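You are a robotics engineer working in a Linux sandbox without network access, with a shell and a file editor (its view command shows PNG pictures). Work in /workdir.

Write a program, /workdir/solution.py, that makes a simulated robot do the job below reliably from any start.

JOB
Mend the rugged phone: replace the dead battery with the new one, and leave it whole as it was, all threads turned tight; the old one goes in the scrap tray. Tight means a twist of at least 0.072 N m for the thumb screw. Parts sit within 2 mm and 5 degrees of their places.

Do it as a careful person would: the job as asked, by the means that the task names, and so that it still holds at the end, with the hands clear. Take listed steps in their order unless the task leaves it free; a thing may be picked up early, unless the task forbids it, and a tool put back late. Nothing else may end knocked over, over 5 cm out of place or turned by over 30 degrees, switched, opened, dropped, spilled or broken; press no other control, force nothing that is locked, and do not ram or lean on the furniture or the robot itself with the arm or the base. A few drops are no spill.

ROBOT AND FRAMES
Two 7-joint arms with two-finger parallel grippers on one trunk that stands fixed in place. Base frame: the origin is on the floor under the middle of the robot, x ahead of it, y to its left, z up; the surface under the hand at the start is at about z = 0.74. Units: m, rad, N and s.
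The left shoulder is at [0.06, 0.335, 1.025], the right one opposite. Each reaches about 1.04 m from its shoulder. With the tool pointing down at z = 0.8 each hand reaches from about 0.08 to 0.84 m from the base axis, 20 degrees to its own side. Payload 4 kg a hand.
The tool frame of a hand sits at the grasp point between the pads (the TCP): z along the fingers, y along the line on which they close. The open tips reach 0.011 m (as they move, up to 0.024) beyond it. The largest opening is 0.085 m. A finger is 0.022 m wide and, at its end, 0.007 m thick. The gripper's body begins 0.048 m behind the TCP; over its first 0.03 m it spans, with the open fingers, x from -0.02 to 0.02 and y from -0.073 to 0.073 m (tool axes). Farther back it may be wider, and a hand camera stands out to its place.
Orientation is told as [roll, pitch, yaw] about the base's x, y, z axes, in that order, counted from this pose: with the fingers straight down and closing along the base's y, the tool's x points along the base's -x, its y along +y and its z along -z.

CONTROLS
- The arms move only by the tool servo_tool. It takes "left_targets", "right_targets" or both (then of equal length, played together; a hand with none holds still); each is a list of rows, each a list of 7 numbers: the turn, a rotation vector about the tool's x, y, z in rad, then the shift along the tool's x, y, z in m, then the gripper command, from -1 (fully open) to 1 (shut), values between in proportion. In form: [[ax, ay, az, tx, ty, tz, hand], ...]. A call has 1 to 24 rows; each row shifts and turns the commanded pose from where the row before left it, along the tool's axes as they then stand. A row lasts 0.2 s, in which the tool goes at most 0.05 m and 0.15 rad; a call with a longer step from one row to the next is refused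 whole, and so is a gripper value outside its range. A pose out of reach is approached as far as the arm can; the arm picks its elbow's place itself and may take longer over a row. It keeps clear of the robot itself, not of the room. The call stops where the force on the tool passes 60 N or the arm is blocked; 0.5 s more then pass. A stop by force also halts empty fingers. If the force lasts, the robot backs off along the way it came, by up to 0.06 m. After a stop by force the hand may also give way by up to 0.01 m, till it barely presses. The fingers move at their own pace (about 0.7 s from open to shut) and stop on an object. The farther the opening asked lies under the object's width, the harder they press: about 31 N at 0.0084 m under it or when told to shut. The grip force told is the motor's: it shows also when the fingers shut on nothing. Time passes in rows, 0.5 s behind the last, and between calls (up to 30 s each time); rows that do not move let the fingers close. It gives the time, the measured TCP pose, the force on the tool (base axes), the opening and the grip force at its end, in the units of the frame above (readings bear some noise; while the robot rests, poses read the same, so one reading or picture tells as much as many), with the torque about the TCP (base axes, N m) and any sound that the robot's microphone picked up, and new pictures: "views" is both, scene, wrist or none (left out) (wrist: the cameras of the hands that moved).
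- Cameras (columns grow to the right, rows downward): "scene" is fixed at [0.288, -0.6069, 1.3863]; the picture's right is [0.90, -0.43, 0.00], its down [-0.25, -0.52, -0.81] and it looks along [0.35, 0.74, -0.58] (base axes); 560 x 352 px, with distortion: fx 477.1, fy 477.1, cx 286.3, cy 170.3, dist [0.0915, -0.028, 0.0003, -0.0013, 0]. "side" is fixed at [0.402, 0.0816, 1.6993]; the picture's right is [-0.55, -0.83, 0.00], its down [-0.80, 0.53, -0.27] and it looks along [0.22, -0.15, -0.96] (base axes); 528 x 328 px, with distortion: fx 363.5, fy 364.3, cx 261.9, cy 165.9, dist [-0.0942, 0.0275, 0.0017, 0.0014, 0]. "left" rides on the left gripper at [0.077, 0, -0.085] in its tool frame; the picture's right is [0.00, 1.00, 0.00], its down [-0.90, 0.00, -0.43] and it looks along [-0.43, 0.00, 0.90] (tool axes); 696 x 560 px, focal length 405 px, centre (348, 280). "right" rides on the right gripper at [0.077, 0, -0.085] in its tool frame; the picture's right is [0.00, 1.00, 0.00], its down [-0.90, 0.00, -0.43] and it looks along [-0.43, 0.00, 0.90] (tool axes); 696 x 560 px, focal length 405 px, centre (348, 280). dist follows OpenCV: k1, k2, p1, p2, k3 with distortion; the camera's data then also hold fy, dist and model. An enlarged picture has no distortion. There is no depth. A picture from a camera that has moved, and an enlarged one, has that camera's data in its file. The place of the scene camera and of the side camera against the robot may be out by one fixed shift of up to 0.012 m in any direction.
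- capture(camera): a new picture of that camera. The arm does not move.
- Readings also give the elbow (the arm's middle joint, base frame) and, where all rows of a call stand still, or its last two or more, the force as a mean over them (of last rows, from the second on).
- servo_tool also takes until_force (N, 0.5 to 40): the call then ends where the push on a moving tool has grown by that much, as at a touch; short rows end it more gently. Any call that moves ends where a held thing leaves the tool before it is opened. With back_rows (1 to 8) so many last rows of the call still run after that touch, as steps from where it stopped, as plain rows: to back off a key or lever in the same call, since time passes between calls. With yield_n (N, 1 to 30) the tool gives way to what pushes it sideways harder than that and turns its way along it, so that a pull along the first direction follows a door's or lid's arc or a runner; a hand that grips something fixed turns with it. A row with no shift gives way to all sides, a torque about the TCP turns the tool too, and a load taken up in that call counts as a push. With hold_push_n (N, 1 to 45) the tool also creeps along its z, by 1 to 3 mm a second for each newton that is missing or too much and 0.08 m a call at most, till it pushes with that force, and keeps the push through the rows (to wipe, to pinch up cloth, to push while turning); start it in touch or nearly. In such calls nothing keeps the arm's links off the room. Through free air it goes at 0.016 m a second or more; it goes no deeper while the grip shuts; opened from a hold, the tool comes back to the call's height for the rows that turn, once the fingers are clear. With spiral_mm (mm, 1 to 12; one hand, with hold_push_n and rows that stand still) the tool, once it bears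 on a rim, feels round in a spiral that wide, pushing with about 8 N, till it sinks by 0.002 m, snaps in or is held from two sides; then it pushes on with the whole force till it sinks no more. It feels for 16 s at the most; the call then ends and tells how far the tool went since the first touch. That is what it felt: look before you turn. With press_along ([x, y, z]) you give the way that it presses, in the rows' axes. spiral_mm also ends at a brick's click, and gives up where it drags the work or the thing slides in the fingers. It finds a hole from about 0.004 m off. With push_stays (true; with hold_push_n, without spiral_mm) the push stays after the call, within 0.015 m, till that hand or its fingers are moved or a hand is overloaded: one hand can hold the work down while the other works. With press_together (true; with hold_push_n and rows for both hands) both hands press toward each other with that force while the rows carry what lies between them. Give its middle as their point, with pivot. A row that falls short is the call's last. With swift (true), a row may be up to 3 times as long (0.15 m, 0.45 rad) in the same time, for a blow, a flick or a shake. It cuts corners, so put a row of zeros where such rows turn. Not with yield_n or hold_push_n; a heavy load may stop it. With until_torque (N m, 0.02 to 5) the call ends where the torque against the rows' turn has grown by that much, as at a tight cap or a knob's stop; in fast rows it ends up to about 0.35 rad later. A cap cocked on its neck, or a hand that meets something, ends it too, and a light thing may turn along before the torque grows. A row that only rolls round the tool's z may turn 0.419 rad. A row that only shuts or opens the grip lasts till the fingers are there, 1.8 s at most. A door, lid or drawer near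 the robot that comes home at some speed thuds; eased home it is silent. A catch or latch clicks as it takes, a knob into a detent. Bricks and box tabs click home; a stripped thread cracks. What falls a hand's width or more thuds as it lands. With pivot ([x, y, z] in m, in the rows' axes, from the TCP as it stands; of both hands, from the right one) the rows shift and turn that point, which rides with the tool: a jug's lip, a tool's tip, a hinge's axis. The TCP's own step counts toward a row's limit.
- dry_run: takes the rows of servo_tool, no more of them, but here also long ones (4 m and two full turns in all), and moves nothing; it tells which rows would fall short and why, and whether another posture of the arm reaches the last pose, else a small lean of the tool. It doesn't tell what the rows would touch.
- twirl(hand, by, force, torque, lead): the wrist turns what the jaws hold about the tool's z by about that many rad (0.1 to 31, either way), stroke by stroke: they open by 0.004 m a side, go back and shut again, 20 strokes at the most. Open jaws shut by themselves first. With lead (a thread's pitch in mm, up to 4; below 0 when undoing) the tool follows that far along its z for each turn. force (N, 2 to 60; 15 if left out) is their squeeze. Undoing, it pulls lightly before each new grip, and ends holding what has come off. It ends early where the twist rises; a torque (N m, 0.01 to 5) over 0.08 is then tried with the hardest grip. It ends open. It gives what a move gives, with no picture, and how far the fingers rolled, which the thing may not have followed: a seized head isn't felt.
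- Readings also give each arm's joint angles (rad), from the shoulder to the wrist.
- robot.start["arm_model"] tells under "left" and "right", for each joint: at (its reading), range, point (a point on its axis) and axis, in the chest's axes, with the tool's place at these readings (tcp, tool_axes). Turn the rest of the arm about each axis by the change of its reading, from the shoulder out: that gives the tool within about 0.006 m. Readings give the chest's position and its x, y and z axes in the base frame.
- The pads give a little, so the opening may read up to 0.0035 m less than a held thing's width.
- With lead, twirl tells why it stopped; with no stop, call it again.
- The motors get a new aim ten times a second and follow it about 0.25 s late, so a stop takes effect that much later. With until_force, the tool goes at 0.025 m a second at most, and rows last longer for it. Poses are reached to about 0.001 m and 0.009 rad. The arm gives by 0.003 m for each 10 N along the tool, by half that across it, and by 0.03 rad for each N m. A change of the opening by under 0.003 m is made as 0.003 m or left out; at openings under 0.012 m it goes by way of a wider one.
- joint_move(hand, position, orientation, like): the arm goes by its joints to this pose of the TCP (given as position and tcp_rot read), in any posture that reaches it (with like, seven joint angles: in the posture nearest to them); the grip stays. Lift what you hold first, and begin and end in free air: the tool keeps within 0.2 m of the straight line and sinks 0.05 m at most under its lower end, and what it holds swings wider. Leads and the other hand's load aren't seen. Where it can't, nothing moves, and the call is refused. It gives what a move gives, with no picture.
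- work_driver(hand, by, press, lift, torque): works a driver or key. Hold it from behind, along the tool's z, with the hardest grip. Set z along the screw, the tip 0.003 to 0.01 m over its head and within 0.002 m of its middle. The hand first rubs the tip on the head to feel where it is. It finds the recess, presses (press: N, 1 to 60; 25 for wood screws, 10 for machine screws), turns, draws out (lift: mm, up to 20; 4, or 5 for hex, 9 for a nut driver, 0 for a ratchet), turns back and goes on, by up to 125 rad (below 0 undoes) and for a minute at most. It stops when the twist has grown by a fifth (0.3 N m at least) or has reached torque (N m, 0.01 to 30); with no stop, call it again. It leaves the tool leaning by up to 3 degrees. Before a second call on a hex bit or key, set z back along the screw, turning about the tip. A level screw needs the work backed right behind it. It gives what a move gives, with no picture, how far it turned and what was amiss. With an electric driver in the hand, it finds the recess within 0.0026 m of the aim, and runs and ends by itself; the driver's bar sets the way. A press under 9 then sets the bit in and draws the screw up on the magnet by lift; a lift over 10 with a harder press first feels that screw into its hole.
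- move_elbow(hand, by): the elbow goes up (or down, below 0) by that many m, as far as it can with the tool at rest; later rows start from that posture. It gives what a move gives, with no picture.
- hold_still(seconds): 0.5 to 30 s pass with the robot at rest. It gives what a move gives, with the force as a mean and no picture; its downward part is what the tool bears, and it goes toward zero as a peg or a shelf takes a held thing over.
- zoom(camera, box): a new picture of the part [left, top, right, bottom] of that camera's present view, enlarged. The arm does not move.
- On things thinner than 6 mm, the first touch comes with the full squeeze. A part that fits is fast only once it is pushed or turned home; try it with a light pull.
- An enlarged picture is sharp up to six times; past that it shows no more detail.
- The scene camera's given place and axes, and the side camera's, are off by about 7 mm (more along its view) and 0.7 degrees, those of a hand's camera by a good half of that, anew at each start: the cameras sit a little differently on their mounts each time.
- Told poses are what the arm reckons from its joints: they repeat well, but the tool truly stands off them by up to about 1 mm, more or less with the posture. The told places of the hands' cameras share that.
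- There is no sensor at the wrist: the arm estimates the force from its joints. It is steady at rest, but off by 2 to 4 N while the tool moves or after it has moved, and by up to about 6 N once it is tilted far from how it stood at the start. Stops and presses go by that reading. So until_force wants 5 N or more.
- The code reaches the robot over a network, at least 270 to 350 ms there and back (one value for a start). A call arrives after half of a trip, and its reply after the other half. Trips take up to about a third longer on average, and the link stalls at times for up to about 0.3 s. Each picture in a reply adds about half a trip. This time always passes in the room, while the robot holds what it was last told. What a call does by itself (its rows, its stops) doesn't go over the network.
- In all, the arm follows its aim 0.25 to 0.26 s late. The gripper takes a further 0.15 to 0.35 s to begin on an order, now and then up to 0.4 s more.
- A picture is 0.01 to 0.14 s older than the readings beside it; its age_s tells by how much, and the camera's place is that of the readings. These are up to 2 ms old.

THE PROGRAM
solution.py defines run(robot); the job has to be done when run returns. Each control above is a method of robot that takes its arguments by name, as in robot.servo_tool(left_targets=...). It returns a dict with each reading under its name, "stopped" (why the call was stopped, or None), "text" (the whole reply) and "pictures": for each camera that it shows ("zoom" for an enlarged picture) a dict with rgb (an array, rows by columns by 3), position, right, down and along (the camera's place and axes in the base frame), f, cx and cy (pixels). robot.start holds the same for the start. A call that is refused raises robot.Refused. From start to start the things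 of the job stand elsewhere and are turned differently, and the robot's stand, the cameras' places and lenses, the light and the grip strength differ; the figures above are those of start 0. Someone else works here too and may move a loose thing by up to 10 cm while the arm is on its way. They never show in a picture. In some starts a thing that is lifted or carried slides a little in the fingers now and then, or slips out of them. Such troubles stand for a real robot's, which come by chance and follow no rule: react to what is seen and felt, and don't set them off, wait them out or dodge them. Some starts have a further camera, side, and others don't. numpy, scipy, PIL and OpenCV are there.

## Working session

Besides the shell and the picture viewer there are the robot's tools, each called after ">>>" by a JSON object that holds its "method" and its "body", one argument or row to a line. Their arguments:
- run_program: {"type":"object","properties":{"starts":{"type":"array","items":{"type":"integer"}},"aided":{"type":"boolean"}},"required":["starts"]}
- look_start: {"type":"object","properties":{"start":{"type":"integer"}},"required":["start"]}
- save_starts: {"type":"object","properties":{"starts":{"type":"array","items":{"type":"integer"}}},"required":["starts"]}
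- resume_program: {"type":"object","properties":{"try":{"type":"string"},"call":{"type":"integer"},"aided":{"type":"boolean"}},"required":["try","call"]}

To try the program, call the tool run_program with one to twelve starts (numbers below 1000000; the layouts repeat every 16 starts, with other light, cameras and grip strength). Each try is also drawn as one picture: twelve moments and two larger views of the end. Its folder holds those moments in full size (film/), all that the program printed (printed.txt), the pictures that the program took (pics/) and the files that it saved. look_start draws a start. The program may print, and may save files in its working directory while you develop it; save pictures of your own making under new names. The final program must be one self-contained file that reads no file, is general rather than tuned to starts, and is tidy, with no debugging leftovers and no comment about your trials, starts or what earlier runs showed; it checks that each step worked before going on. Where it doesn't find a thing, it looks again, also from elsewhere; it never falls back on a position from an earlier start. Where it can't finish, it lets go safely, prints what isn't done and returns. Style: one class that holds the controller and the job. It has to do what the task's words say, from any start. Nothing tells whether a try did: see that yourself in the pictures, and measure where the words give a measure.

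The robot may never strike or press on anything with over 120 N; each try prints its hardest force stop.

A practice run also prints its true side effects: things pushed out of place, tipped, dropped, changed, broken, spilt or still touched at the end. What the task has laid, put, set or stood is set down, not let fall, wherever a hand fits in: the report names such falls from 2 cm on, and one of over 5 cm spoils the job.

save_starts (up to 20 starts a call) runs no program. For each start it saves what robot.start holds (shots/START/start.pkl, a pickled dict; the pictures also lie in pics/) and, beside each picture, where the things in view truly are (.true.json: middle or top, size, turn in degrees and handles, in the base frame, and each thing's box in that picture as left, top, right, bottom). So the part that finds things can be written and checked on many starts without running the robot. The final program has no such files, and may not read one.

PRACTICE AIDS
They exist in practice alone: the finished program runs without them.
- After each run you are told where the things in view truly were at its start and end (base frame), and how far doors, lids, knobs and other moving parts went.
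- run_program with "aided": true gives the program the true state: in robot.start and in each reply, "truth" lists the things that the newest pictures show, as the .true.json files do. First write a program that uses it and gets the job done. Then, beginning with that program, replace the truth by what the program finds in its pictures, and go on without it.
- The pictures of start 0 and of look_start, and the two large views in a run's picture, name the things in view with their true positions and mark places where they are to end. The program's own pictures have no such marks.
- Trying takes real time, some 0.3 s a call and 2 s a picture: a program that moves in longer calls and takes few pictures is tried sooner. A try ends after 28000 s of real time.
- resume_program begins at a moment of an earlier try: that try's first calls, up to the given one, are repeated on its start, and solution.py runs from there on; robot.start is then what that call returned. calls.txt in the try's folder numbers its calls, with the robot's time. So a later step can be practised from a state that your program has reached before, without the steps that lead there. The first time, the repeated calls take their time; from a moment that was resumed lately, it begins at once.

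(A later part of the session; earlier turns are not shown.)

>>> {"method": "run_program", "body": {
  "starts": [19,29,18,28,30,21,22,26,20,23,17,35],
  "aided": false
}}

```text
start 19: the program ran to its end; ended at 878 s after 313 calls; force stops 0; side effects: none; picture: runs/044_start19/film.png
truly, at the start (base frame, m): new battery middle [0.663, -0.332, 0.747], turned -57.0 degrees; back cover middle [0.619, -0.12, 0.769], turned -90.0 degrees; thumb screw middle [0.56, -0.12, 0.775], turned -90.0 degrees; thumb screw middle [0.678, -0.12, 0.775], turned -90.0 degrees; fix scrap top [0.618, 0.07, 0.744], turned -90.0 degrees; scrap tray middle [0.618, 0.07, 0.755], turned -90.0 degrees; rugged phone middle [0.628, -0.12, 0.762], turned -90.0 degrees
truly, at the end (base frame, m): new battery middle [0.611, -0.12, 0.76], turned -90.0 degrees; back cover middle [0.619, -0.12, 0.769], turned -90.0 degrees; thumb screw middle [0.56, -0.12, 0.775], turned -40.0 degrees; thumb screw middle [0.678, -0.12, 0.775], turned -39.0 degrees; dead battery middle [0.623, 0.07, 0.747], turned -90.0 degrees; fix scrap top [0.618, 0.07, 0.744], turned -90.0 degrees; rugged phone middle [0.628, -0.12, 0.762], turned -90.0 degrees; scrap tray middle [0.618, 0.07, 0.755], turned -90.0 degrees
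528.0 Trouble: the connector has slid in the fingers.
ALL DONE

start 29: the program ran to its end; ended at 1027 s after 355 calls; force stops 0; side effects: none; picture: runs/044_start29/film.png
truly, at the start (base frame, m): new battery middle [0.677, -0.19, 0.747], turned -76.0 degrees; back cover middle [0.669, -0.02, 0.769], turned -90.0 degrees; thumb screw middle [0.61, -0.02, 0.775], turned -90.0 degrees; thumb screw middle [0.728, -0.02, 0.775], turned -90.0 degrees; fix scrap top [0.668, 0.17, 0.744], turned -90.0 degrees; rugged phone middle [0.678, -0.02, 0.762], turned -90.0 degrees; scrap tray middle [0.668, 0.17, 0.755], turned -90.0 degrees; leaflet middle [0.901, -0.064, 0.873], turned -82.0 degrees
truly, at the end (base frame, m): new battery middle [0.661, -0.02, 0.76], turned -90.0 degrees; back cover middle [0.669, -0.02, 0.769], turned -90.0 degrees; thumb screw middle [0.61, -0.02, 0.775], turned -29.0 degrees; thumb screw middle [0.728, -0.02, 0.775], turned -53.0 degrees; dead battery middle [0.674, 0.171, 0.747], turned -141.0 degrees; fix scrap top [0.668, 0.17, 0.744], turned -90.0 degrees; rugged phone middle [0.678, -0.02, 0.762], turned -90.0 degrees; scrap tray middle [0.668, 0.17, 0.755], turned -90.0 degrees
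596.7 Trouble: the connector has slid in the fingers.
ALL DONE

start 18: the program ran to its end; ended at 953 s after 381 calls; force stops 0; side effects: none; picture: runs/044_start18/film.png
truly, at the start (base frame, m): new battery middle [0.735, -0.181, 0.747], turned -58.0 degrees; back cover middle [0.669, 0.03, 0.769], turned -90.0 degrees; thumb screw middle [0.61, 0.03, 0.775], turned -90.0 degrees; thumb screw middle [0.728, 0.03, 0.775], turned -90.0 degrees; fix scrap top [0.668, 0.22, 0.744], turned -90.0 degrees; scrap tray middle [0.668, 0.22, 0.755], turned -90.0 degrees; rugged phone middle [0.678, 0.03, 0.762], turned -90.0 degrees
truly, at the end (base frame, m): new battery middle [0.735, -0.181, 0.747], turned -58.0 degrees; back cover middle [0.495, -0.136, 0.745], turned -90.0 degrees; battery connector middle [0.675, -0.128, 0.748], turned -90.0 degrees; battery bracket middle [0.663, -0.2, 0.747], turned -90.0 degrees; thumb screw middle [0.435, -0.136, 0.751], turned -13.0 degrees; thumb screw middle [0.553, -0.136, 0.751], turned 8.0 degrees; dead battery middle [0.662, 0.03, 0.76], turned -90.0 degrees; fix scrap top [0.668, 0.22, 0.744], turned -90.0 degrees; rugged phone middle [0.679, 0.03, 0.762], turned -90.0 degrees; scrap tray middle [0.668, 0.22, 0.755], turned -90.0 degrees
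513.6 Trouble: the dead battery slipped out of the fingers.
672.6 Trouble: the dead battery could not be gripped.
763.9 Trouble: the dead battery could not be gripped.
855.5 Trouble: the dead battery could not be gripped.
946.3 Trouble: the dead battery could not be gripped.
FAILED scrap the dead battery

start 28: the program ran to its end; ended at 840 s after 296 calls; force stops 0; side effects: none; picture: runs/044_start28/film.png
truly, at the start (base frame, m): new battery middle [0.638, -0.173, 0.747], turned -113.0 degrees; back cover middle [0.619, -0.02, 0.769], turned -90.0 degrees; thumb screw middle [0.56, -0.02, 0.775], turned -90.0 degrees; thumb screw middle [0.678, -0.02, 0.775], turned -90.0 degrees; fix scrap top [0.618, 0.17, 0.744], turned -90.0 degrees; scrap tray middle [0.618, 0.17, 0.755], turned -90.0 degrees; rugged phone middle [0.628, -0.02, 0.762], turned -90.0 degrees; leaflet middle [0.863, -0.026, 0.873], turned -86.0 degrees
truly, at the end (base frame, m): new battery middle [0.611, -0.02, 0.76], turned -90.0 degrees; back cover middle [0.619, -0.019, 0.769], turned -90.0 degrees; thumb screw middle [0.56, -0.019, 0.775], turned -50.0 degrees; thumb screw middle [0.678, -0.02, 0.775], turned -40.0 degrees; dead battery middle [0.626, 0.172, 0.747], turned -138.0 degrees; fix scrap top [0.618, 0.17, 0.744], turned -90.0 degrees; rugged phone middle [0.628, -0.02, 0.762], turned -90.0 degrees; scrap tray middle [0.618, 0.17, 0.755], turned -90.0 degrees
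ALL DONE

start 30: the program ran to its end; ended at 1018 s after 380 calls; force stops 0; side effects: none; picture: runs/044_start30/film.png
truly, at the start (base frame, m): new battery middle [0.674, -0.215, 0.747], turned -109.0 degrees; back cover middle [0.619, -0.02, 0.769], turned -90.0 degrees; thumb screw middle [0.56, -0.02, 0.775], turned -90.0 degrees; thumb screw middle [0.678, -0.02, 0.775], turned -90.0 degrees; fix scrap top [0.618, 0.17, 0.744], turned -90.0 degrees; scrap tray middle [0.618, 0.17, 0.755], turned -90.0 degrees; rugged phone middle [0.628, -0.02, 0.762], turned -90.0 degrees; leaflet middle [0.849, 0.052, 0.873], turned -87.0 degrees
truly, at the end (base frame, m): new battery middle [0.611, -0.02, 0.76], turned -90.0 degrees; back cover middle [0.619, -0.02, 0.769], turned -90.0 degrees; thumb screw middle [0.56, -0.02, 0.775], turned -50.0 degrees; thumb screw middle [0.678, -0.02, 0.775], turned -42.0 degrees; dead battery middle [0.624, 0.172, 0.747], turned -138.0 degrees; fix scrap top [0.618, 0.17, 0.744], turned -90.0 degrees; rugged phone middle [0.628, -0.02, 0.762], turned -90.0 degrees; scrap tray middle [0.618, 0.17, 0.755], turned -90.0 degrees
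602.2 Trouble: the new battery does not sit in its place.
ALL DONE

start 21: the program ran to its end; ended at 871 s after 308 calls; force stops 0; side effects: none; picture: runs/044_start21/film.png
truly, at the start (base frame, m): new battery middle [0.652, -0.176, 0.747], turned -78.0 degrees; back cover middle [0.619, -0.02, 0.769], turned -90.0 degrees; thumb screw middle [0.56, -0.02, 0.775], turned -90.0 degrees; thumb screw middle [0.678, -0.02, 0.775], turned -90.0 degrees; fix scrap top [0.618, 0.17, 0.744], turned -90.0 degrees; scrap tray middle [0.618, 0.17, 0.755], turned -90.0 degrees; rugged phone middle [0.628, -0.02, 0.762], turned -90.0 degrees
truly, at the end (base frame, m): new battery middle [0.612, -0.02, 0.76], turned -90.0 degrees; back cover middle [0.619, -0.02, 0.769], turned -90.0 degrees; thumb screw middle [0.56, -0.02, 0.775], turned -47.0 degrees; thumb screw middle [0.678, -0.02, 0.775], turned -38.0 degrees; dead battery middle [0.623, 0.172, 0.747], turned -138.0 degrees; fix scrap top [0.618, 0.17, 0.744], turned -90.0 degrees; rugged phone middle [0.628, -0.02, 0.762], turned -90.0 degrees; scrap tray middle [0.618, 0.17, 0.755], turned -90.0 degrees
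ALL DONE

start 22: the program ran to its end; ended at 929 s after 333 calls; force stops 0; side effects: none; picture: runs/044_start22/film.png
truly, at the start (base frame, m): new battery middle [0.654, -0.189, 0.747], turned -86.0 degrees; back cover middle [0.619, -0.02, 0.769], turned -90.0 degrees; thumb screw middle [0.56, -0.02, 0.775], turned -90.0 degrees; thumb screw middle [0.678, -0.02, 0.775], turned -90.0 degrees; fix scrap top [0.618, 0.17, 0.744], turned -90.0 degrees; scrap tray middle [0.618, 0.17, 0.755], turned -90.0 degrees; rugged phone middle [0.628, -0.02, 0.762], turned -90.0 degrees
truly, at the end (base frame, m): new battery middle [0.611, -0.019, 0.76], turned -90.0 degrees; back cover middle [0.619, -0.02, 0.769], turned -90.0 degrees; thumb screw middle [0.56, -0.019, 0.775], turned -42.0 degrees; thumb screw middle [0.678, -0.02, 0.775], turned -38.0 degrees; dead battery middle [0.624, 0.173, 0.747], turned -138.0 degrees; fix scrap top [0.618, 0.17, 0.744], turned -90.0 degrees; rugged phone middle [0.628, -0.02, 0.762], turned -90.0 degrees; scrap tray middle [0.618, 0.17, 0.755], turned -90.0 degrees
526.9 Trouble: the connector has slid in the fingers.
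643.9 Trouble: the cover slipped out of the fingers.
ALL DONE

start 26: the program ran to its end; ended at 251 s after 99 calls; force stops 0; side effects: none; picture: runs/044_start26/film.png
truly, at the start (base frame, m): new battery middle [0.635, -0.201, 0.747], turned -87.0 degrees; back cover middle [0.619, -0.02, 0.769], turned -90.0 degrees; thumb screw middle [0.56, -0.02, 0.775], turned -90.0 degrees; thumb screw middle [0.678, -0.02, 0.775], turned -90.0 degrees; fix scrap top [0.618, 0.17, 0.744], turned -90.0 degrees; scrap tray middle [0.618, 0.17, 0.755], turned -90.0 degrees; rugged phone middle [0.628, -0.02, 0.762], turned -90.0 degrees; leaflet middle [0.858, 0.052, 0.873], turned -91.0 degrees
truly, at the end (base frame, m): new battery middle [0.635, -0.201, 0.747], turned -87.0 degrees; back cover middle [0.619, -0.02, 0.769], turned -90.0 degrees; thumb screw middle [0.56, -0.02, 0.775], turned -90.0 degrees; thumb screw middle [0.678, -0.02, 0.775], turned -90.0 degrees; fix scrap top [0.618, 0.17, 0.744], turned -90.0 degrees; rugged phone middle [0.628, -0.02, 0.762], turned -90.0 degrees; scrap tray middle [0.618, 0.17, 0.755], turned -90.0 degrees
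50.8 Trouble: the views of the cover do not agree.
99.0 Trouble: the views of the cover do not agree.
147.6 Trouble: the views of the cover do not agree.
196.8 Trouble: the views of the cover do not agree.
244.1 Trouble: the views of the cover do not agree.
FAILED find the phone

start 20: the program ran to its end; ended at 1057 s after 348 calls; force stops 0; side effects: none; picture: runs/044_start20/film.png
truly, at the start (base frame, m): new battery middle [0.747, -0.286, 0.747], turned -65.0 degrees; back cover middle [0.719, -0.07, 0.769], turned -90.0 degrees; thumb screw middle [0.66, -0.07, 0.775], turned -90.0 degrees; thumb screw middle [0.778, -0.07, 0.775], turned -90.0 degrees; fix scrap top [0.718, 0.12, 0.744], turned -90.0 degrees; scrap tray middle [0.718, 0.12, 0.755], turned -90.0 degrees; rugged phone middle [0.728, -0.07, 0.762], turned -90.0 degrees
truly, at the end (base frame, m): new battery middle [0.712, -0.07, 0.76], turned -90.0 degrees; back cover middle [0.72, -0.069, 0.769], turned -90.0 degrees; thumb screw middle [0.66, -0.069, 0.775], turned -44.0 degrees; thumb screw middle [0.778, -0.069, 0.775], turned -33.0 degrees; dead battery middle [0.729, 0.122, 0.747], turned -146.0 degrees; fix scrap top [0.718, 0.12, 0.744], turned -90.0 degrees; rugged phone middle [0.728, -0.069, 0.762], turned -90.0 degrees
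ALL DONE

start 23: the program ran to its end; ended at 1076 s after 423 calls; force stops 0; side effects: none; picture: runs/044_start23/film.png
truly, at the start (base frame, m): new battery middle [0.595, -0.185, 0.753], turned -121.0 degrees; back cover middle [0.619, -0.02, 0.769], turned -90.0 degrees; thumb screw middle [0.56, -0.02, 0.775], turned -90.0 degrees; thumb screw middle [0.678, -0.02, 0.775], turned -90.0 degrees; fix scrap top [0.618, 0.17, 0.744], turned -90.0 degrees; scrap tray middle [0.618, 0.17, 0.755], turned -90.0 degrees; rugged phone middle [0.628, -0.02, 0.762], turned -90.0 degrees
truly, at the end (base frame, m): new battery middle [0.612, -0.02, 0.76], turned -91.0 degrees; back cover middle [0.62, -0.02, 0.769], turned -90.0 degrees; thumb screw middle [0.56, -0.019, 0.775], turned -51.0 degrees; thumb screw middle [0.678, -0.02, 0.775], turned -44.0 degrees; dead battery middle [0.623, 0.172, 0.747], turned -138.0 degrees; fix scrap top [0.618, 0.17, 0.744], turned -90.0 degrees; rugged phone middle [0.628, -0.02, 0.762], turned -90.0 degrees; scrap tray middle [0.618, 0.17, 0.755], turned -90.0 degrees
574.4 Trouble: the new battery could not be gripped.
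ALL DONE

start 17: the program ran to its end; ended at 858 s after 298 calls; force stops 0; side effects: none; picture: runs/044_start17/film.png
truly, at the start (base frame, m): new battery middle [0.627, -0.193, 0.747], turned -125.0 degrees; back cover middle [0.619, -0.02, 0.769], turned -90.0 degrees; thumb screw middle [0.56, -0.02, 0.775], turned -90.0 degrees; thumb screw middle [0.678, -0.02, 0.775], turned -90.0 degrees; fix scrap top [0.618, 0.17, 0.744], turned -90.0 degrees; scrap tray middle [0.618, 0.17, 0.755], turned -90.0 degrees; rugged phone middle [0.628, -0.02, 0.762], turned -90.0 degrees
truly, at the end (base frame, m): new battery middle [0.611, -0.019, 0.76], turned -89.0 degrees; back cover middle [0.62, -0.019, 0.769], turned -90.0 degrees; thumb screw middle [0.56, -0.02, 0.775], turned -38.0 degrees; thumb screw middle [0.678, -0.019, 0.775], turned -35.0 degrees; dead battery middle [0.626, 0.173, 0.747], turned -138.0 degrees; fix scrap top [0.618, 0.17, 0.744], turned -90.0 degrees; rugged phone middle [0.628, -0.02, 0.762], turned -90.0 degrees; scrap tray middle [0.618, 0.17, 0.755], turned -90.0 degrees
ALL DONE

start 35: the program ran to its end; ended at 845 s after 298 calls; force stops 0; side effects: none; picture: runs/044_start35/film.png
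truly, at the start (base frame, m): new battery middle [0.663, -0.331, 0.747], turned -57.0 degrees; back cover middle [0.619, -0.12, 0.769], turned -90.0 degrees; thumb screw middle [0.56, -0.12, 0.775], turned -90.0 degrees; thumb screw middle [0.678, -0.12, 0.775], turned -90.0 degrees; fix scrap top [0.618, 0.07, 0.744], turned -90.0 degrees; rugged phone middle [0.628, -0.12, 0.762], turned -90.0 degrees; scrap tray middle [0.618, 0.07, 0.755], turned -90.0 degrees
truly, at the end (base frame, m): new battery middle [0.611, -0.12, 0.76], turned -91.0 degrees; back cover middle [0.619, -0.12, 0.769], turned -91.0 degrees; thumb screw middle [0.56, -0.119, 0.775], turned -35.0 degrees; thumb screw middle [0.678, -0.12, 0.775], turned -41.0 degrees; dead battery middle [0.624, 0.071, 0.747], turned -90.0 degrees; fix scrap top [0.618, 0.07, 0.744], turned -90.0 degrees; rugged phone middle [0.628, -0.12, 0.762], turned -90.0 degrees; scrap tray middle [0.618, 0.07, 0.755], turned -90.0 degrees
ALL DONE
```

```bash
cd /workdir; awk '/#### STEP 7 /,0' runs/044_start18/log.txt | grep -v "spot(\|match(" | sed -e 's/ Tz=[-0-9.]*//' | cut -c1-210 | sed -n 8,125p
```

```text
      [149] r13  t=489.6 p=[0.6036, 0.0201, 0.9726] e=[ 0.1 -0.4  0.6] r=[0.0, -0.011, 0.134] F=[0.0, -0.6, 0.0] w=0.0851 g=0.2   
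      [150] capture
      [151] r7  t=493.9 p=[0.5369, 0.1343, 0.972] e=[ 0.6  0.2 -0. ] r=[-0.002, -0.005, 0.337] F=[-0.6, 0.4, 1.8] w=0.0851 g=0.3   
      [152] capture
    find_area(scrap tray, 0.7570) = (0.6771,0.2238,0.7570)y0.0t0.0
  >measure_phone(-1.5708)
      [153] r8  t=498.3 p=[0.6683, 0.0241, 0.8348] e=[0.2 0.3 0.3] r=[0.007, 0.0, -1.576] F=[0.7, 0.8, 1.0] w=0.0851 g=0.1   
      [154] capture
    measure_phone(-1.5708) = view
  >fetch(dead battery)
  >find(dead battery)
  >measure(dead battery, (0.6611,0.0298,0.7639)y-0.2t0.0)
      [155] r4  t=500.5 p=[0.6618, 0.0246, 0.8289] e=[ 0.7  0.2 -0. ] r=[0.007, 0.0, -1.576] F=[-0.8, 1.0, 1.5] w=0.0851 g=0.0   
      [156] capture
    measure(dead battery, (0.6611,0.0298,0.7639)y-0.2t0.0) = (0.6614,0.0300,0.7639)y-0.1t0.0
    find(dead battery) = (0.6614,0.0300,0.7639)y-0.1t0.0
  >take(dead battery, (0.6614,0.0300,0.7639)y-0.1t0.0, -1.5708)
      [157] r4  t=502.9 p=[0.6615, 0.03, 0.7931] e=[ 0.1 -0.1 -0.2] r=[0.007, 0.0, -1.576] F=[-0.8, 0.5, -0.3] w=0.0634 g=0.1   
      [158] r2 {'until_force': 8} t=504.1 p=[0.6615, 0.0299, 0.7891] e=[ 0.1 -0.2  0.4] r=[0.007, 0.0, -1.576] F=[0.9, 0.4, 1.0] w=0.0634 g=0.0   
      [159] r13 {'until_force': 6} t=507.2 p=[0.6621, 0.0303, 0.7753] e=[0.7 0.2 9.6] r=[0.005, 0.0, -1.576] F=[-2.0, 0.3, 1.2] w=0.0637 g=0.6  row 11 (right hand): FORCE; the commanded pose now lies on the row
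    touch([0.6614 0.03   0.7507], [ 0. -0.  1.]) = 0.0006
      [160] r3  t=508.6 p=[0.6621, 0.0299, 0.7793] e=[ 0.7 -0.1 -0. ] r=[0.007, 0.0, -1.576] F=[-1.3, 0.7, 0.2] w=0.0634 g=0.1   
      [161] r1  t=510.1 p=[0.6618, 0.0301, 0.7794] e=[0.4 0.1 0.1] r=[0.005, 0.0, -1.576] F=[-0.2, 1.7, 0.8] w=0.0541 g=35.5   
  >lift(dead battery, (0.6614,0.0300,0.7639)y-0.1t0.0, (0.0000,0.0000,0.0000)y)
  >load_offset()
      [162] capture
    load_offset() = 0.0001
  >ease_out(dead battery, (0.6614,0.0300,0.7639)y-0.1t0.0)
  >hole_spacing()
      [163] capture
    hole_spacing() = 0.1189
      [164] r6  t=513.6 p=[0.662, 0.031, 0.7856] e=[0.6 1.  1.3] r=[0.005, 0.002, -1.585] F=[-0.3, 1.0, 3.1] w=0.0455 g=0.7  row 6 (right hand): the held thing left the tool; the commanded pose is now the measu
  >lose_load()
!!! Trouble: the dead battery slipped out of the fingers.
  >let_go()
  >release()
      [165] r1  t=515.0 p=[0.6619, 0.0308, 0.7854] e=[-0.1 -0.2 -0.2] r=[0.004, 0.0, -1.585] F=[-0.1, 0.1, 0.6] w=0.0531 g=0.0   
      [166] r5  t=516.9 p=[0.6616, 0.0307, 0.7977] e=[-0.3 -0.3  0.1] r=[0.005, 0.0, -1.585] F=[0.4, -0.9, -0.4] w=0.0531 g=0.0   
  >scrap_battery()
  >free_phone()
  >find_area(scrap tray, 0.7570)
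      [167] r10  t=520.2 p=[0.5405, 0.13, 0.972] e=[ 0.2  0.  -0. ] r=[0.0, 0.002, 0.339] F=[-1.3, -0.1, 1.2] w=0.0851 g=0.0   
      [168] capture
    find_area(scrap tray, 0.7570) = (0.6781,0.2248,0.7570)y0.0t0.0
  >find(dead battery)
  >seek(dead battery, [0.6621 0.031     nan])
  >free_phone()
      [169] r6  t=524.0 p=[0.5959, 0.0209, 0.9593] e=[-0.7 -0.5  0.3] r=[-0.002, -0.002, 0.145] F=[-1.1, 1.5, 0.9] w=0.0851 g=0.2   
      [170] capture
    recognise(view, dead battery, (0.6621,0.0310,0.7510)y-0.4t0.0, 0.2000) = (0.6537,0.0295,0.7818)y-0.4t0.0 cpu5.3
    recognise(view, dead battery, (0.6694,0.0300,0.7735)y-0.4t0.0, 0.1200) = None cpu4.8
      [171] r6  t=536.6 p=[0.5454, -0.1172, 0.9587] e=[-0.5 -0.  -0.3] r=[0.0, -0.002, -0.026] F=[-1.4, 0.7, 0.4] w=0.0851 g=0.1   
      [172] capture
    recognise(view, dead battery, (0.6121,-0.1190,0.7510)y-0.4t0.0, 0.2000) = None cpu5.9
    recognise(view, dead battery, (0.6694,0.0300,0.7735)y-0.4t0.0, 0.1200) = None cpu5.0
      [173] r9  t=550.8 p=[0.5348, 0.1423, 0.9585] e=[ 0.3 -0.4 -0.4] r=[-0.002, 0.002, 0.353] F=[-0.3, 0.3, 2.7] w=0.0851 g=0.1   
      [174] capture
    recognise(view, dead battery, (0.6121,0.1810,0.7510)y-0.4t0.0, 0.2000) = None cpu3.7
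    recognise(view, dead battery, (0.6694,0.0300,0.7735)y-0.4t0.0, 0.1200) = None cpu2.8
      [175] r8  t=560.5 p=[0.3985, -0.0364, 0.959] e=[ 0.3 -0.   0.1] r=[-0.004, 0.0, 0.267] F=[-1.2, 0.3, 0.7] w=0.0851 g=0.1   
      [176] capture
    recognise(view, dead battery, (0.4621,-0.0190,0.7510)y-0.4t0.0, 0.2000) = None cpu3.8
    recognise(view, dead battery, (0.6694,0.0300,0.7735)y-0.4t0.0, 0.1200) = None cpu4.0
      [177] r8  t=571.2 p=[0.4484, -0.2526, 0.9598] e=[ 0.4 -0.3  0.8] r=[-0.002, 0.0, -0.25] F=[-0.8, 0.8, 0.0] w=0.0851 g=0.1   
      [178] capture
    recognise(view, dead battery, (0.5121,-0.2690,0.7510)y-0.4t0.0, 0.2000) = None cpu4.8
    recognise(view, dead battery, (0.6694,0.0300,0.7735)y-0.4t0.0, 0.1200) = None cpu0.7
      [179] r13  t=580.2 p=[0.4093, 0.152, 0.9587] e=[  3.5 -44.2  -0.3] r=[0.002, 0.002, 0.473] F=[-0.6, 0.8, 1.4] w=0.0851 g=0.0   ['right hand out of reach, approached as far as the arm can: row 10 (row 10: 
      [180] capture
    recognise(view, dead battery, (0.4621,0.2310,0.7510)y-0.4t0.0, 0.2000) = (0.6220,0.0313,0.7655)y-177.1t6.1 cpu6.3
  >measure(dead battery, (0.6220,0.0313,0.7655)y-177.1t6.1)
      [181] r9  t=590.0 p=[0.6231, 0.0254, 0.8314] e=[ 0.9 -0.5  0.9] r=[0.002, 0.002, -1.519] F=[-0.4, -0.2, 1.4] w=0.0851 g=0.0   
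      [182] capture
    measure(dead battery, (0.6220,0.0313,0.7655)y-177.1t6.1) = (0.6273,0.0321,0.7659)y179.9t6.1
    seek(dead battery, [0.6621 0.031     nan]) = (0.6273,0.0321,0.7659)y179.9t6.1
    find(dead battery) = (0.6273,0.0321,0.7659)y179.9t6.1
  >fetch(dead battery)
  >find(dead battery)
  >measure(dead battery, (0.6273,0.0321,0.7659)y179.9t6.1)
      [183] r4  t=592.2 p=[0.6274, 0.0262, 0.8308] e=[ 0.1 -0.5 -0. ] r=[0.002, 0.002, -1.571] F=[-1.6, 0.4, 1.9] w=0.0851 g=0.0   
      [184] capture
    measure(dead battery, (0.6273,0.0321,0.7659)y179.9t6.1) = (0.6273,0.0324,0.7660)y179.6t6.1
    find(dead battery) = (0.6273,0.0324,0.7660)y179.6t6.1
  >choose_spots(dead battery)
      [185] r8  t=595.5 p=[0.6477, -0.1688, 0.9205] e=[-0.1 -0.2  1.5] r=[-0.004, -0.005, -0.157] F=[-1.6, 0.8, -0.3] w=0.0851 g=0.1   
      [186] capture
    free_spots(view, [ 0.6943 -0.1758  0.744 ], 0.1700, 0.7440, [0.0700, 0.0700], blu) = [[ 0.7083 -0.2518  0.744 ], [ 0.6183 -0.2018  0.744 ], [ 0.8363 -0.2218  0.744 ]] cpu0.2
  >shift(dead battery)
  >find(dead battery)
  >measure(dead battery, (0.6273,0.0324,0.7660)y179.6t6.1)
      [187] r8  t=598.9 p=[0.6273, 0.0267, 0.8308] e=[ 0.  -0.3 -0.1] r=[0.002, 0.0, -1.579] F=[-0.4, 1.3, 0.5] w=0.0851 g=0.1   
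      [188] capture
    measure(dead battery, (0.6273,0.0324,0.7660)y179.6t6.1) = (0.6273,0.0316,0.7659)y179.7t6.1
    find(dead battery) = (0.6273,0.0316,0.7659)y179.7t6.1
  >take(dead battery, (0.6273,0.0316,0.7659)y179.7t6.1, -1.5708, 0)
      [189] r4  t=601.1 p=[0.6256, 0.0292, 0.8136] e=[ 0.2 -0.5  0.4] r=[0.079, 0.07, -1.569] F=[-1.6, -0.1, 0.4] w=0.0634 g=0.0   
      [190] r6 {'until_force': 8} t=603.1 p=[0.6257, 0.0296, 0.7901] e=[ 0.3 -0.1 -0.5] r=[0.079, 0.07, -1.569] F=[-1.7, -1.1, 1.4] w=0.0634 g=0.1   
      [191] r13 {'until_force': 6} t=605.8 p=[0.6261, 0.0301, 0.7829] e=[-1.1 -1.3 15.1] r=[0.077, 0.07, -1.569] F=[-1.7, 0.0, 1.4] w=0.0637 g=0.5  row 9 (right hand): FORCE; the commanded pose now lies on the 
      [192] r9 {'until_force': 6} t=607.5 p=[0.6261, 0.03, 0.7829] e=[-1.  -1.5 15.2] r=[0.077, 0.07, -1.569] F=[-1.8, -0.4, 0.4] w=0.0637 g=1.1  row 4 (right hand): FORCE; the commanded pose now lies on the ro
    touch([0.6283 0.0326 0.7528], [-0.0767 -0.0747  0.9943]) = 0.0063
      [193] r5  t=609.3 p=[0.6261, 0.0305, 0.7952] e=[0.2 0.2 0.3] r=[0.079, 0.07, -1.569] F=[-2.0, 0.9, 1.0] w=0.0634 g=0.0   
    take(dead battery, (0.6273,0.0316,0.7659)y179.7t6.1, -1.5708, 0) = False
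  >find(dead battery)
  >measure(dead battery, (0.6273,0.0316,0.7659)y179.7t6.1)
      [194] r6  t=611.4 p=[0.6277, 0.0266, 0.8307] e=[ 0.4  0.4 -0.2] r=[0.002, -0.005, -1.574] F=[-0.5, 1.6, -1.1] w=0.0851 g=0.0   
      [195] capture
    measure(dead battery, (0.6273,0.0316,0.7659)y179.7t6.1) = (0.6273,0.0324,0.7660)y179.6t6.1
    find(dead battery) = (0.6273,0.0324,0.7660)y179.6t6.1
  >take(dead battery, (0.6273,0.0324,0.7660)y179.6t6.1, 0.0000, 0)
      [196] r7  t=614.5 p=[0.6254, 0.03, 0.8156] e=[ 0.1 -0.4  0.4] r=[0.072, -0.077, -0.003] F=[-0.4, 1.0, 0.8] w=0.0545 g=0.1   
      [197] r6 {'until_force': 8} t=616.6 p=[0.6253, 0.0304, 0.7931] e=[ 0.1 -0.   0.5] r=[0.07, -0.078, -0.003] F=[-0.3, 1.0, 1.8] w=0.0545 g=0.2   
      [198] r13 {'until_force': 6} t=618.1 p=[0.6249, 0.0307, 0.793] e=[-2.1 -1.4 23.2] r=[0.068, -0.077, -0.003] F=[-0.5, 1.2, 2.6] w=0.0545 g=0.1  row 3 (right hand): FORCE; the commanded pose now lies on the
      [199] r13 {'until_force': 6} t=619.8 p=[0.6254, 0.0313, 0.7929] e=[-1.7 -0.8 23.1] r=[0.07, -0.076, -0.004] F=[-0.5, 1.3, 2.5] w=0.0545 g=0.0  row 4 (right hand): FORCE; the commanded pose now lies on the
    touch([0.6282 0.0332 0.7549], [-0.0767 -0.0747  0.9943]) = 0.0142
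      [200] r5  t=621.7 p=[0.6253, 0.0304, 0.8043] e=[ 0.  -0.  -0.3] r=[0.072, -0.078, -0.004] F=[0.1, 0.3, -2.0] w=0.0545 g=0.0   
    take(dead battery, (0.6273,0.0324,0.7660)y179.6t6.1, 0.0000, 0) = False
  >find(dead battery)
  >measure(dead battery, (0.6273,0.0324,0.7660)y179.6t6.1)
```

```bash
cd /workdir && sed -n 1,60p runs/044_start26/log.txt | grep -v "spot(" | sed -e 's/ Tz=[-0-9.]*//' | cut -c1-190 | sed -n 8,52p; grep -h -m1 "calibrate(" runs/0[34]*/log.txt | sed -e 's/.*= //' | cut -c1-140
```

```text
=== checkpoint 0 call 3 t=9.5
#### STEP 1 find the phone 9.5
  >survey()
      [4] r8  t=12.0 p=[0.5748, -0.0539, 0.9842] e=[ 1.  -0.2  0.2] r=[0.003, -0.002, 0.054] F=[0.2, 0.5, -1.5] w=0.0852 g=0.1   
      [5] capture
    match(view, cover, (0.6400,-0.0500,0.7743)y0.0t0.0) = [(0.6352,-0.0450,0.7852)y0.2t0.0, 0.2218] cpu0.5
    match(view, cover, (0.6150,-0.0230,0.7743)y0.0t0.0) = [(0.6127,-0.0230,0.7861)y0.2t0.0, 0.9662] cpu0.3
    recognise(view, cover, (0.6400,-0.0500,0.7743)y0.0t0.0, 0.2000) = (0.6127,-0.0230,0.7861)y0.2t0.0 cpu2.3
      [6] r5  t=19.2 p=[0.5344, -0.0729, 0.9217] e=[-0.3  0.1  0.5] r=[0.003, 0.002, -0.002] F=[1.6, -0.1, -0.4] w=0.0852 g=0.0   
      [7] capture
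    match(view, cover, (0.6127,-0.0230,0.7861)y0.2t0.0) = [(0.6120,-0.0222,0.7859)y0.3t0.0, 0.9549] cpu0.3
    recognise(view, cover, (0.6127,-0.0230,0.7861)y0.2t0.0, 0.0200) = (0.6120,-0.0222,0.7859)y0.3t0.0 cpu0.9
      [8] r6  t=22.7 p=[0.6179, -0.0227, 0.8515] e=[-0.2  0.3  0.4] r=[0.003, 0.003, -0.002] F=[1.0, -0.8, -0.9] w=0.0852 g=0.0   
      [9] capture
    match(view, cover, (0.6127,-0.0230,0.7861)y0.2t0.0) = [(0.6124,-0.0210,0.7856)y0.2t0.0, 0.9568] cpu0.3
    recognise(view, cover, (0.6127,-0.0230,0.7861)y0.2t0.0, 0.0200) = (0.6124,-0.0210,0.7856)y0.2t0.0 cpu0.8
      [10] r7  t=26.6 p=[0.6129, -0.0282, 0.8511] e=[ 0.2  0.2 -0. ] r=[0.002, 0.003, -1.571] F=[-0.2, -1.0, -1.1] w=0.0852 g=0.0   
      [11] capture
    match(view, cover, (0.6127,-0.0230,0.7861)y0.2t0.0) = [(0.6165,-0.0145,0.7845)y0.0t1.1, 0.9380] cpu0.8
    recognise(view, cover, (0.6127,-0.0230,0.7861)y0.2t0.0, 0.0200) = (0.6165,-0.0145,0.7845)y0.0t1.1 cpu1.4
      [12] r11  t=33.0 p=[0.6126, -0.0174, 0.8511] e=[-0.1  0.2 -0. ] r=[0.0, -0.005, 1.571] F=[0.3, -1.4, 0.1] w=0.0852 g=0.0   
      [13] capture
    match(view, cover, (0.6127,-0.0230,0.7861)y0.2t0.0) = [(0.6179,-0.0262,0.7840)y0.1t0.0, 0.8289] cpu0.3
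    match(view, cover, (0.6177,-0.0280,0.7861)y0.0t0.0) = [(0.6179,-0.0262,0.7840)y0.1t0.0, 0.8289] cpu0.3
    recognise(view, cover, (0.6127,-0.0230,0.7861)y0.2t0.0, 0.0200) = (0.6179,-0.0262,0.7840)y0.1t0.0 cpu1.3
      [14] r7  t=37.6 p=[0.5969, -0.0536, 0.8911] e=[ 0.6 -0.6 -0. ] r=[-0.002, 0.004, 3.14] F=[0.7, -0.2, -1.5] w=0.0852 g=0.1   
      [15] capture
    match(view, cover, (0.6127,-0.0230,0.7861)y0.2t0.0) = [(0.6127,-0.0196,0.7856)y0.2t0.0, 0.7744] cpu0.9
    match(view, cover, (0.6237,-0.0200,0.7861)y0.0t0.0) = [(0.6236,-0.0195,0.7854)y0.2t0.0, 0.9530] cpu0.3
    recognise(view, cover, (0.6127,-0.0230,0.7861)y0.2t0.0, 0.0200) = (0.6236,-0.0195,0.7854)y0.2t0.0 cpu1.9
      [16] r5  t=42.0 p=[0.6068, -0.0228, 0.851] e=[-0.5  0.2 -0.1] r=[-0.002, 0.002, 3.14] F=[-0.9, 0.0, 0.8] w=0.0852 g=0.1   
      [17] capture
    match(view, cover, (0.6127,-0.0230,0.7861)y0.2t0.0) = [(0.6125,-0.0198,0.7848)y0.2t0.0, 0.7707] cpu0.9
    match(view, cover, (0.6237,-0.0200,0.7861)y0.0t0.0) = [(0.6235,-0.0198,0.7847)y0.2t0.0, 0.9530] cpu0.3
    recognise(view, cover, (0.6127,-0.0230,0.7861)y0.2t0.0, 0.0200) = (0.6235,-0.0198,0.7847)y0.2t0.0 cpu1.8
  >feel([ 0.6179 -0.0204  0.7842])
      [18] r4  t=46.5 p=[0.6181, -0.0202, 0.8152] e=[ 0.2  0.2 -0.1] r=[-0.004, -0.002, 3.138] F=[0.6, -0.9, 0.0] w=0.0 g=23.4   
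      [19] r9 {'until_force': 6} t=49.2 p=[0.6176, -0.0203, 0.799] e=[-0.4  0.  -0.2] r=[-0.004, -0.004, 3.138] F=[-0.4, -2.4, -0.8] w=0.0 g=23.3   
    touch([ 0.6179 -0.0204  0.7842]) = -0.0092
      [20] r4  t=50.8 p=[0.6186, -0.0197, 0.8095] e=[0.6 0.6 0.3] r=[-0.004, -0.002, 3.138] F=[0.3, -1.8, 0.4] w=0.0 g=23.0   
    feel([ 0.6179 -0.0204  0.7842]) = 0.7750
    calibrate([view, view, view, view ..6], [(0.6137,-0.0215,0.7836)y0.1t1.0, (0.612) = [[-0.0004  0.002   0.0114 -0.0096  0.007   0.0054], (0.6175,-0.0202,0.7750)y0.9t0.0, 2.5308] cpu0.3
!!! Trouble: the views of the cover do not agree.
  >let_go()
  >release()
[[ 0.0004  0.0038 -0.0009  0.0068  0.0013  0.0061], (0.6191,-0.0198,0.7749)y0.1t0.0, 0.2304] cpu0.2
[[-0.0024 -0.0015  0.0016  0.0082 -0.0077 -0.0028], (0.7186,-0.0687,0.7753)y-0.1t0.0, 0.3435] cpu0.2
[[-0.0006  0.0012 -0.0014  0.0118 -0.0006 -0.0038], (0.6689,-0.0201,0.7746)y-0.4t0.0, 0.1350] cpu0.3
[[-0.0055 -0.0019  0.0018  0.0001  0.0039 -0.0045], (0.7194,-0.0704,0.7749)y0.5t0.0, 0.2069] cpu0.3
[[-0.001  -0.0039  0.002   0.0028  0.0039  0.0049], (0.6691,0.0300,0.7746)y-0.2t0.0, 0.1663] cpu0.3
[[-0.0012 -0.0035  0.0019  0.0007  0.0049  0.007 ], (0.6691,0.0299,0.7746)y-0.0t0.0, 0.1562] cpu0.1
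[[-0.0005 -0.0022  0.0002 -0.0094 -0.0021  0.0056], (0.6195,-0.0194,0.7754)y0.5t0.0, 0.5075] cpu0.1
[[ 0.0017 -0.0014  0.0009 -0.0003  0.002   0.0005], (0.6692,-0.0197,0.7751)y0.1t0.0, 0.2052] cpu0.2
[[-0.0034  0.003   0.0023  0.0045 -0.0035  0.0013], (0.6191,-0.0701,0.7748)y0.0t0.0, 0.2203] cpu0.2
[[-0.     -0.0005  0.0069  0.0012  0.0032 -0.002 ], (0.6193,0.0298,0.7747)y-0.0t0.0, 0.4261] cpu0.2
[[-0.0032 -0.0018  0.0028 -0.0016  0.0046  0.0045], (0.7190,-0.0696,0.7751)y-0.2t0.0, 0.2033] cpu0.2
[[ 0.0031  0.0019 -0.0096 -0.0061 -0.0031 -0.0033], (0.6692,0.0298,0.7749)y0.2t0.0, 0.1458] cpu0.3
[[-0.001  -0.0009  0.0056 -0.0047 -0.0095 -0.0076], (0.6188,-0.0195,0.7748)y0.1t0.0, 0.2133] cpu0.3
[[-0.0025 -0.0072 -0.0001  0.0009 -0.0007  0.0025], (0.6691,0.0298,0.7748)y-0.2t0.0, 0.2594] cpu0.2
[[ 0.0026  0.0009 -0.0023  0.0045 -0.0007 -0.0011], (0.6190,-0.1203,0.7745)y0.1t0.0, 0.2576] cpu0.2
[[ 0.004   0.0004  0.002  -0.0065  0.0047  0.005 ], (0.7186,-0.0692,0.7752)y0.2t0.0, 0.1574] cpu0.3
[[-0.0046 -0.0033 -0.0008 -0.0006  0.0032  0.0001], (0.6190,-0.0198,0.7747)y-0.0t0.0, 0.1853] cpu0.2
[[-0.0035 -0.0012 -0.0005 -0.0022  0.0044  0.0108], (0.6189,-0.0196,0.7747)y0.2t0.0, 0.1755] cpu0.2
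[[-0.0027  0.0045  0.0014  0.0057  0.0015 -0.0016], (0.6191,-0.0202,0.7751)y-0.3t0.0, 0.2670] cpu0.2
[[-0.0004  0.002   0.0114 -0.0096  0.007   0.0054], (0.6175,-0.0202,0.7750)y0.9t0.0, 2.5308] cpu0.3
[[ 0.0003 -0.0038  0.0027 -0.0024  0.0014 -0.0035], (0.6192,-0.0197,0.7749)y0.0t0.0, 0.3528] cpu0.2
[[ 0.0061 -0.0015 -0.0093  0.0005 -0.0037 -0.0008], (0.6690,-0.0201,0.7750)y0.0t0.0, 0.3126] cpu0.3
[[-0.0043  0.0023 -0.0004  0.0002 -0.0032  0.003 ], (0.6188,-0.0187,0.7760)y0.2t0.0, 0.1750] cpu0.3
[[ 0.0021 -0.0019 -0.0094  0.0015  0.0017  0.0041], (0.6193,-0.1198,0.7748)y-0.1t0.0, 0.1348] cpu0.2
```

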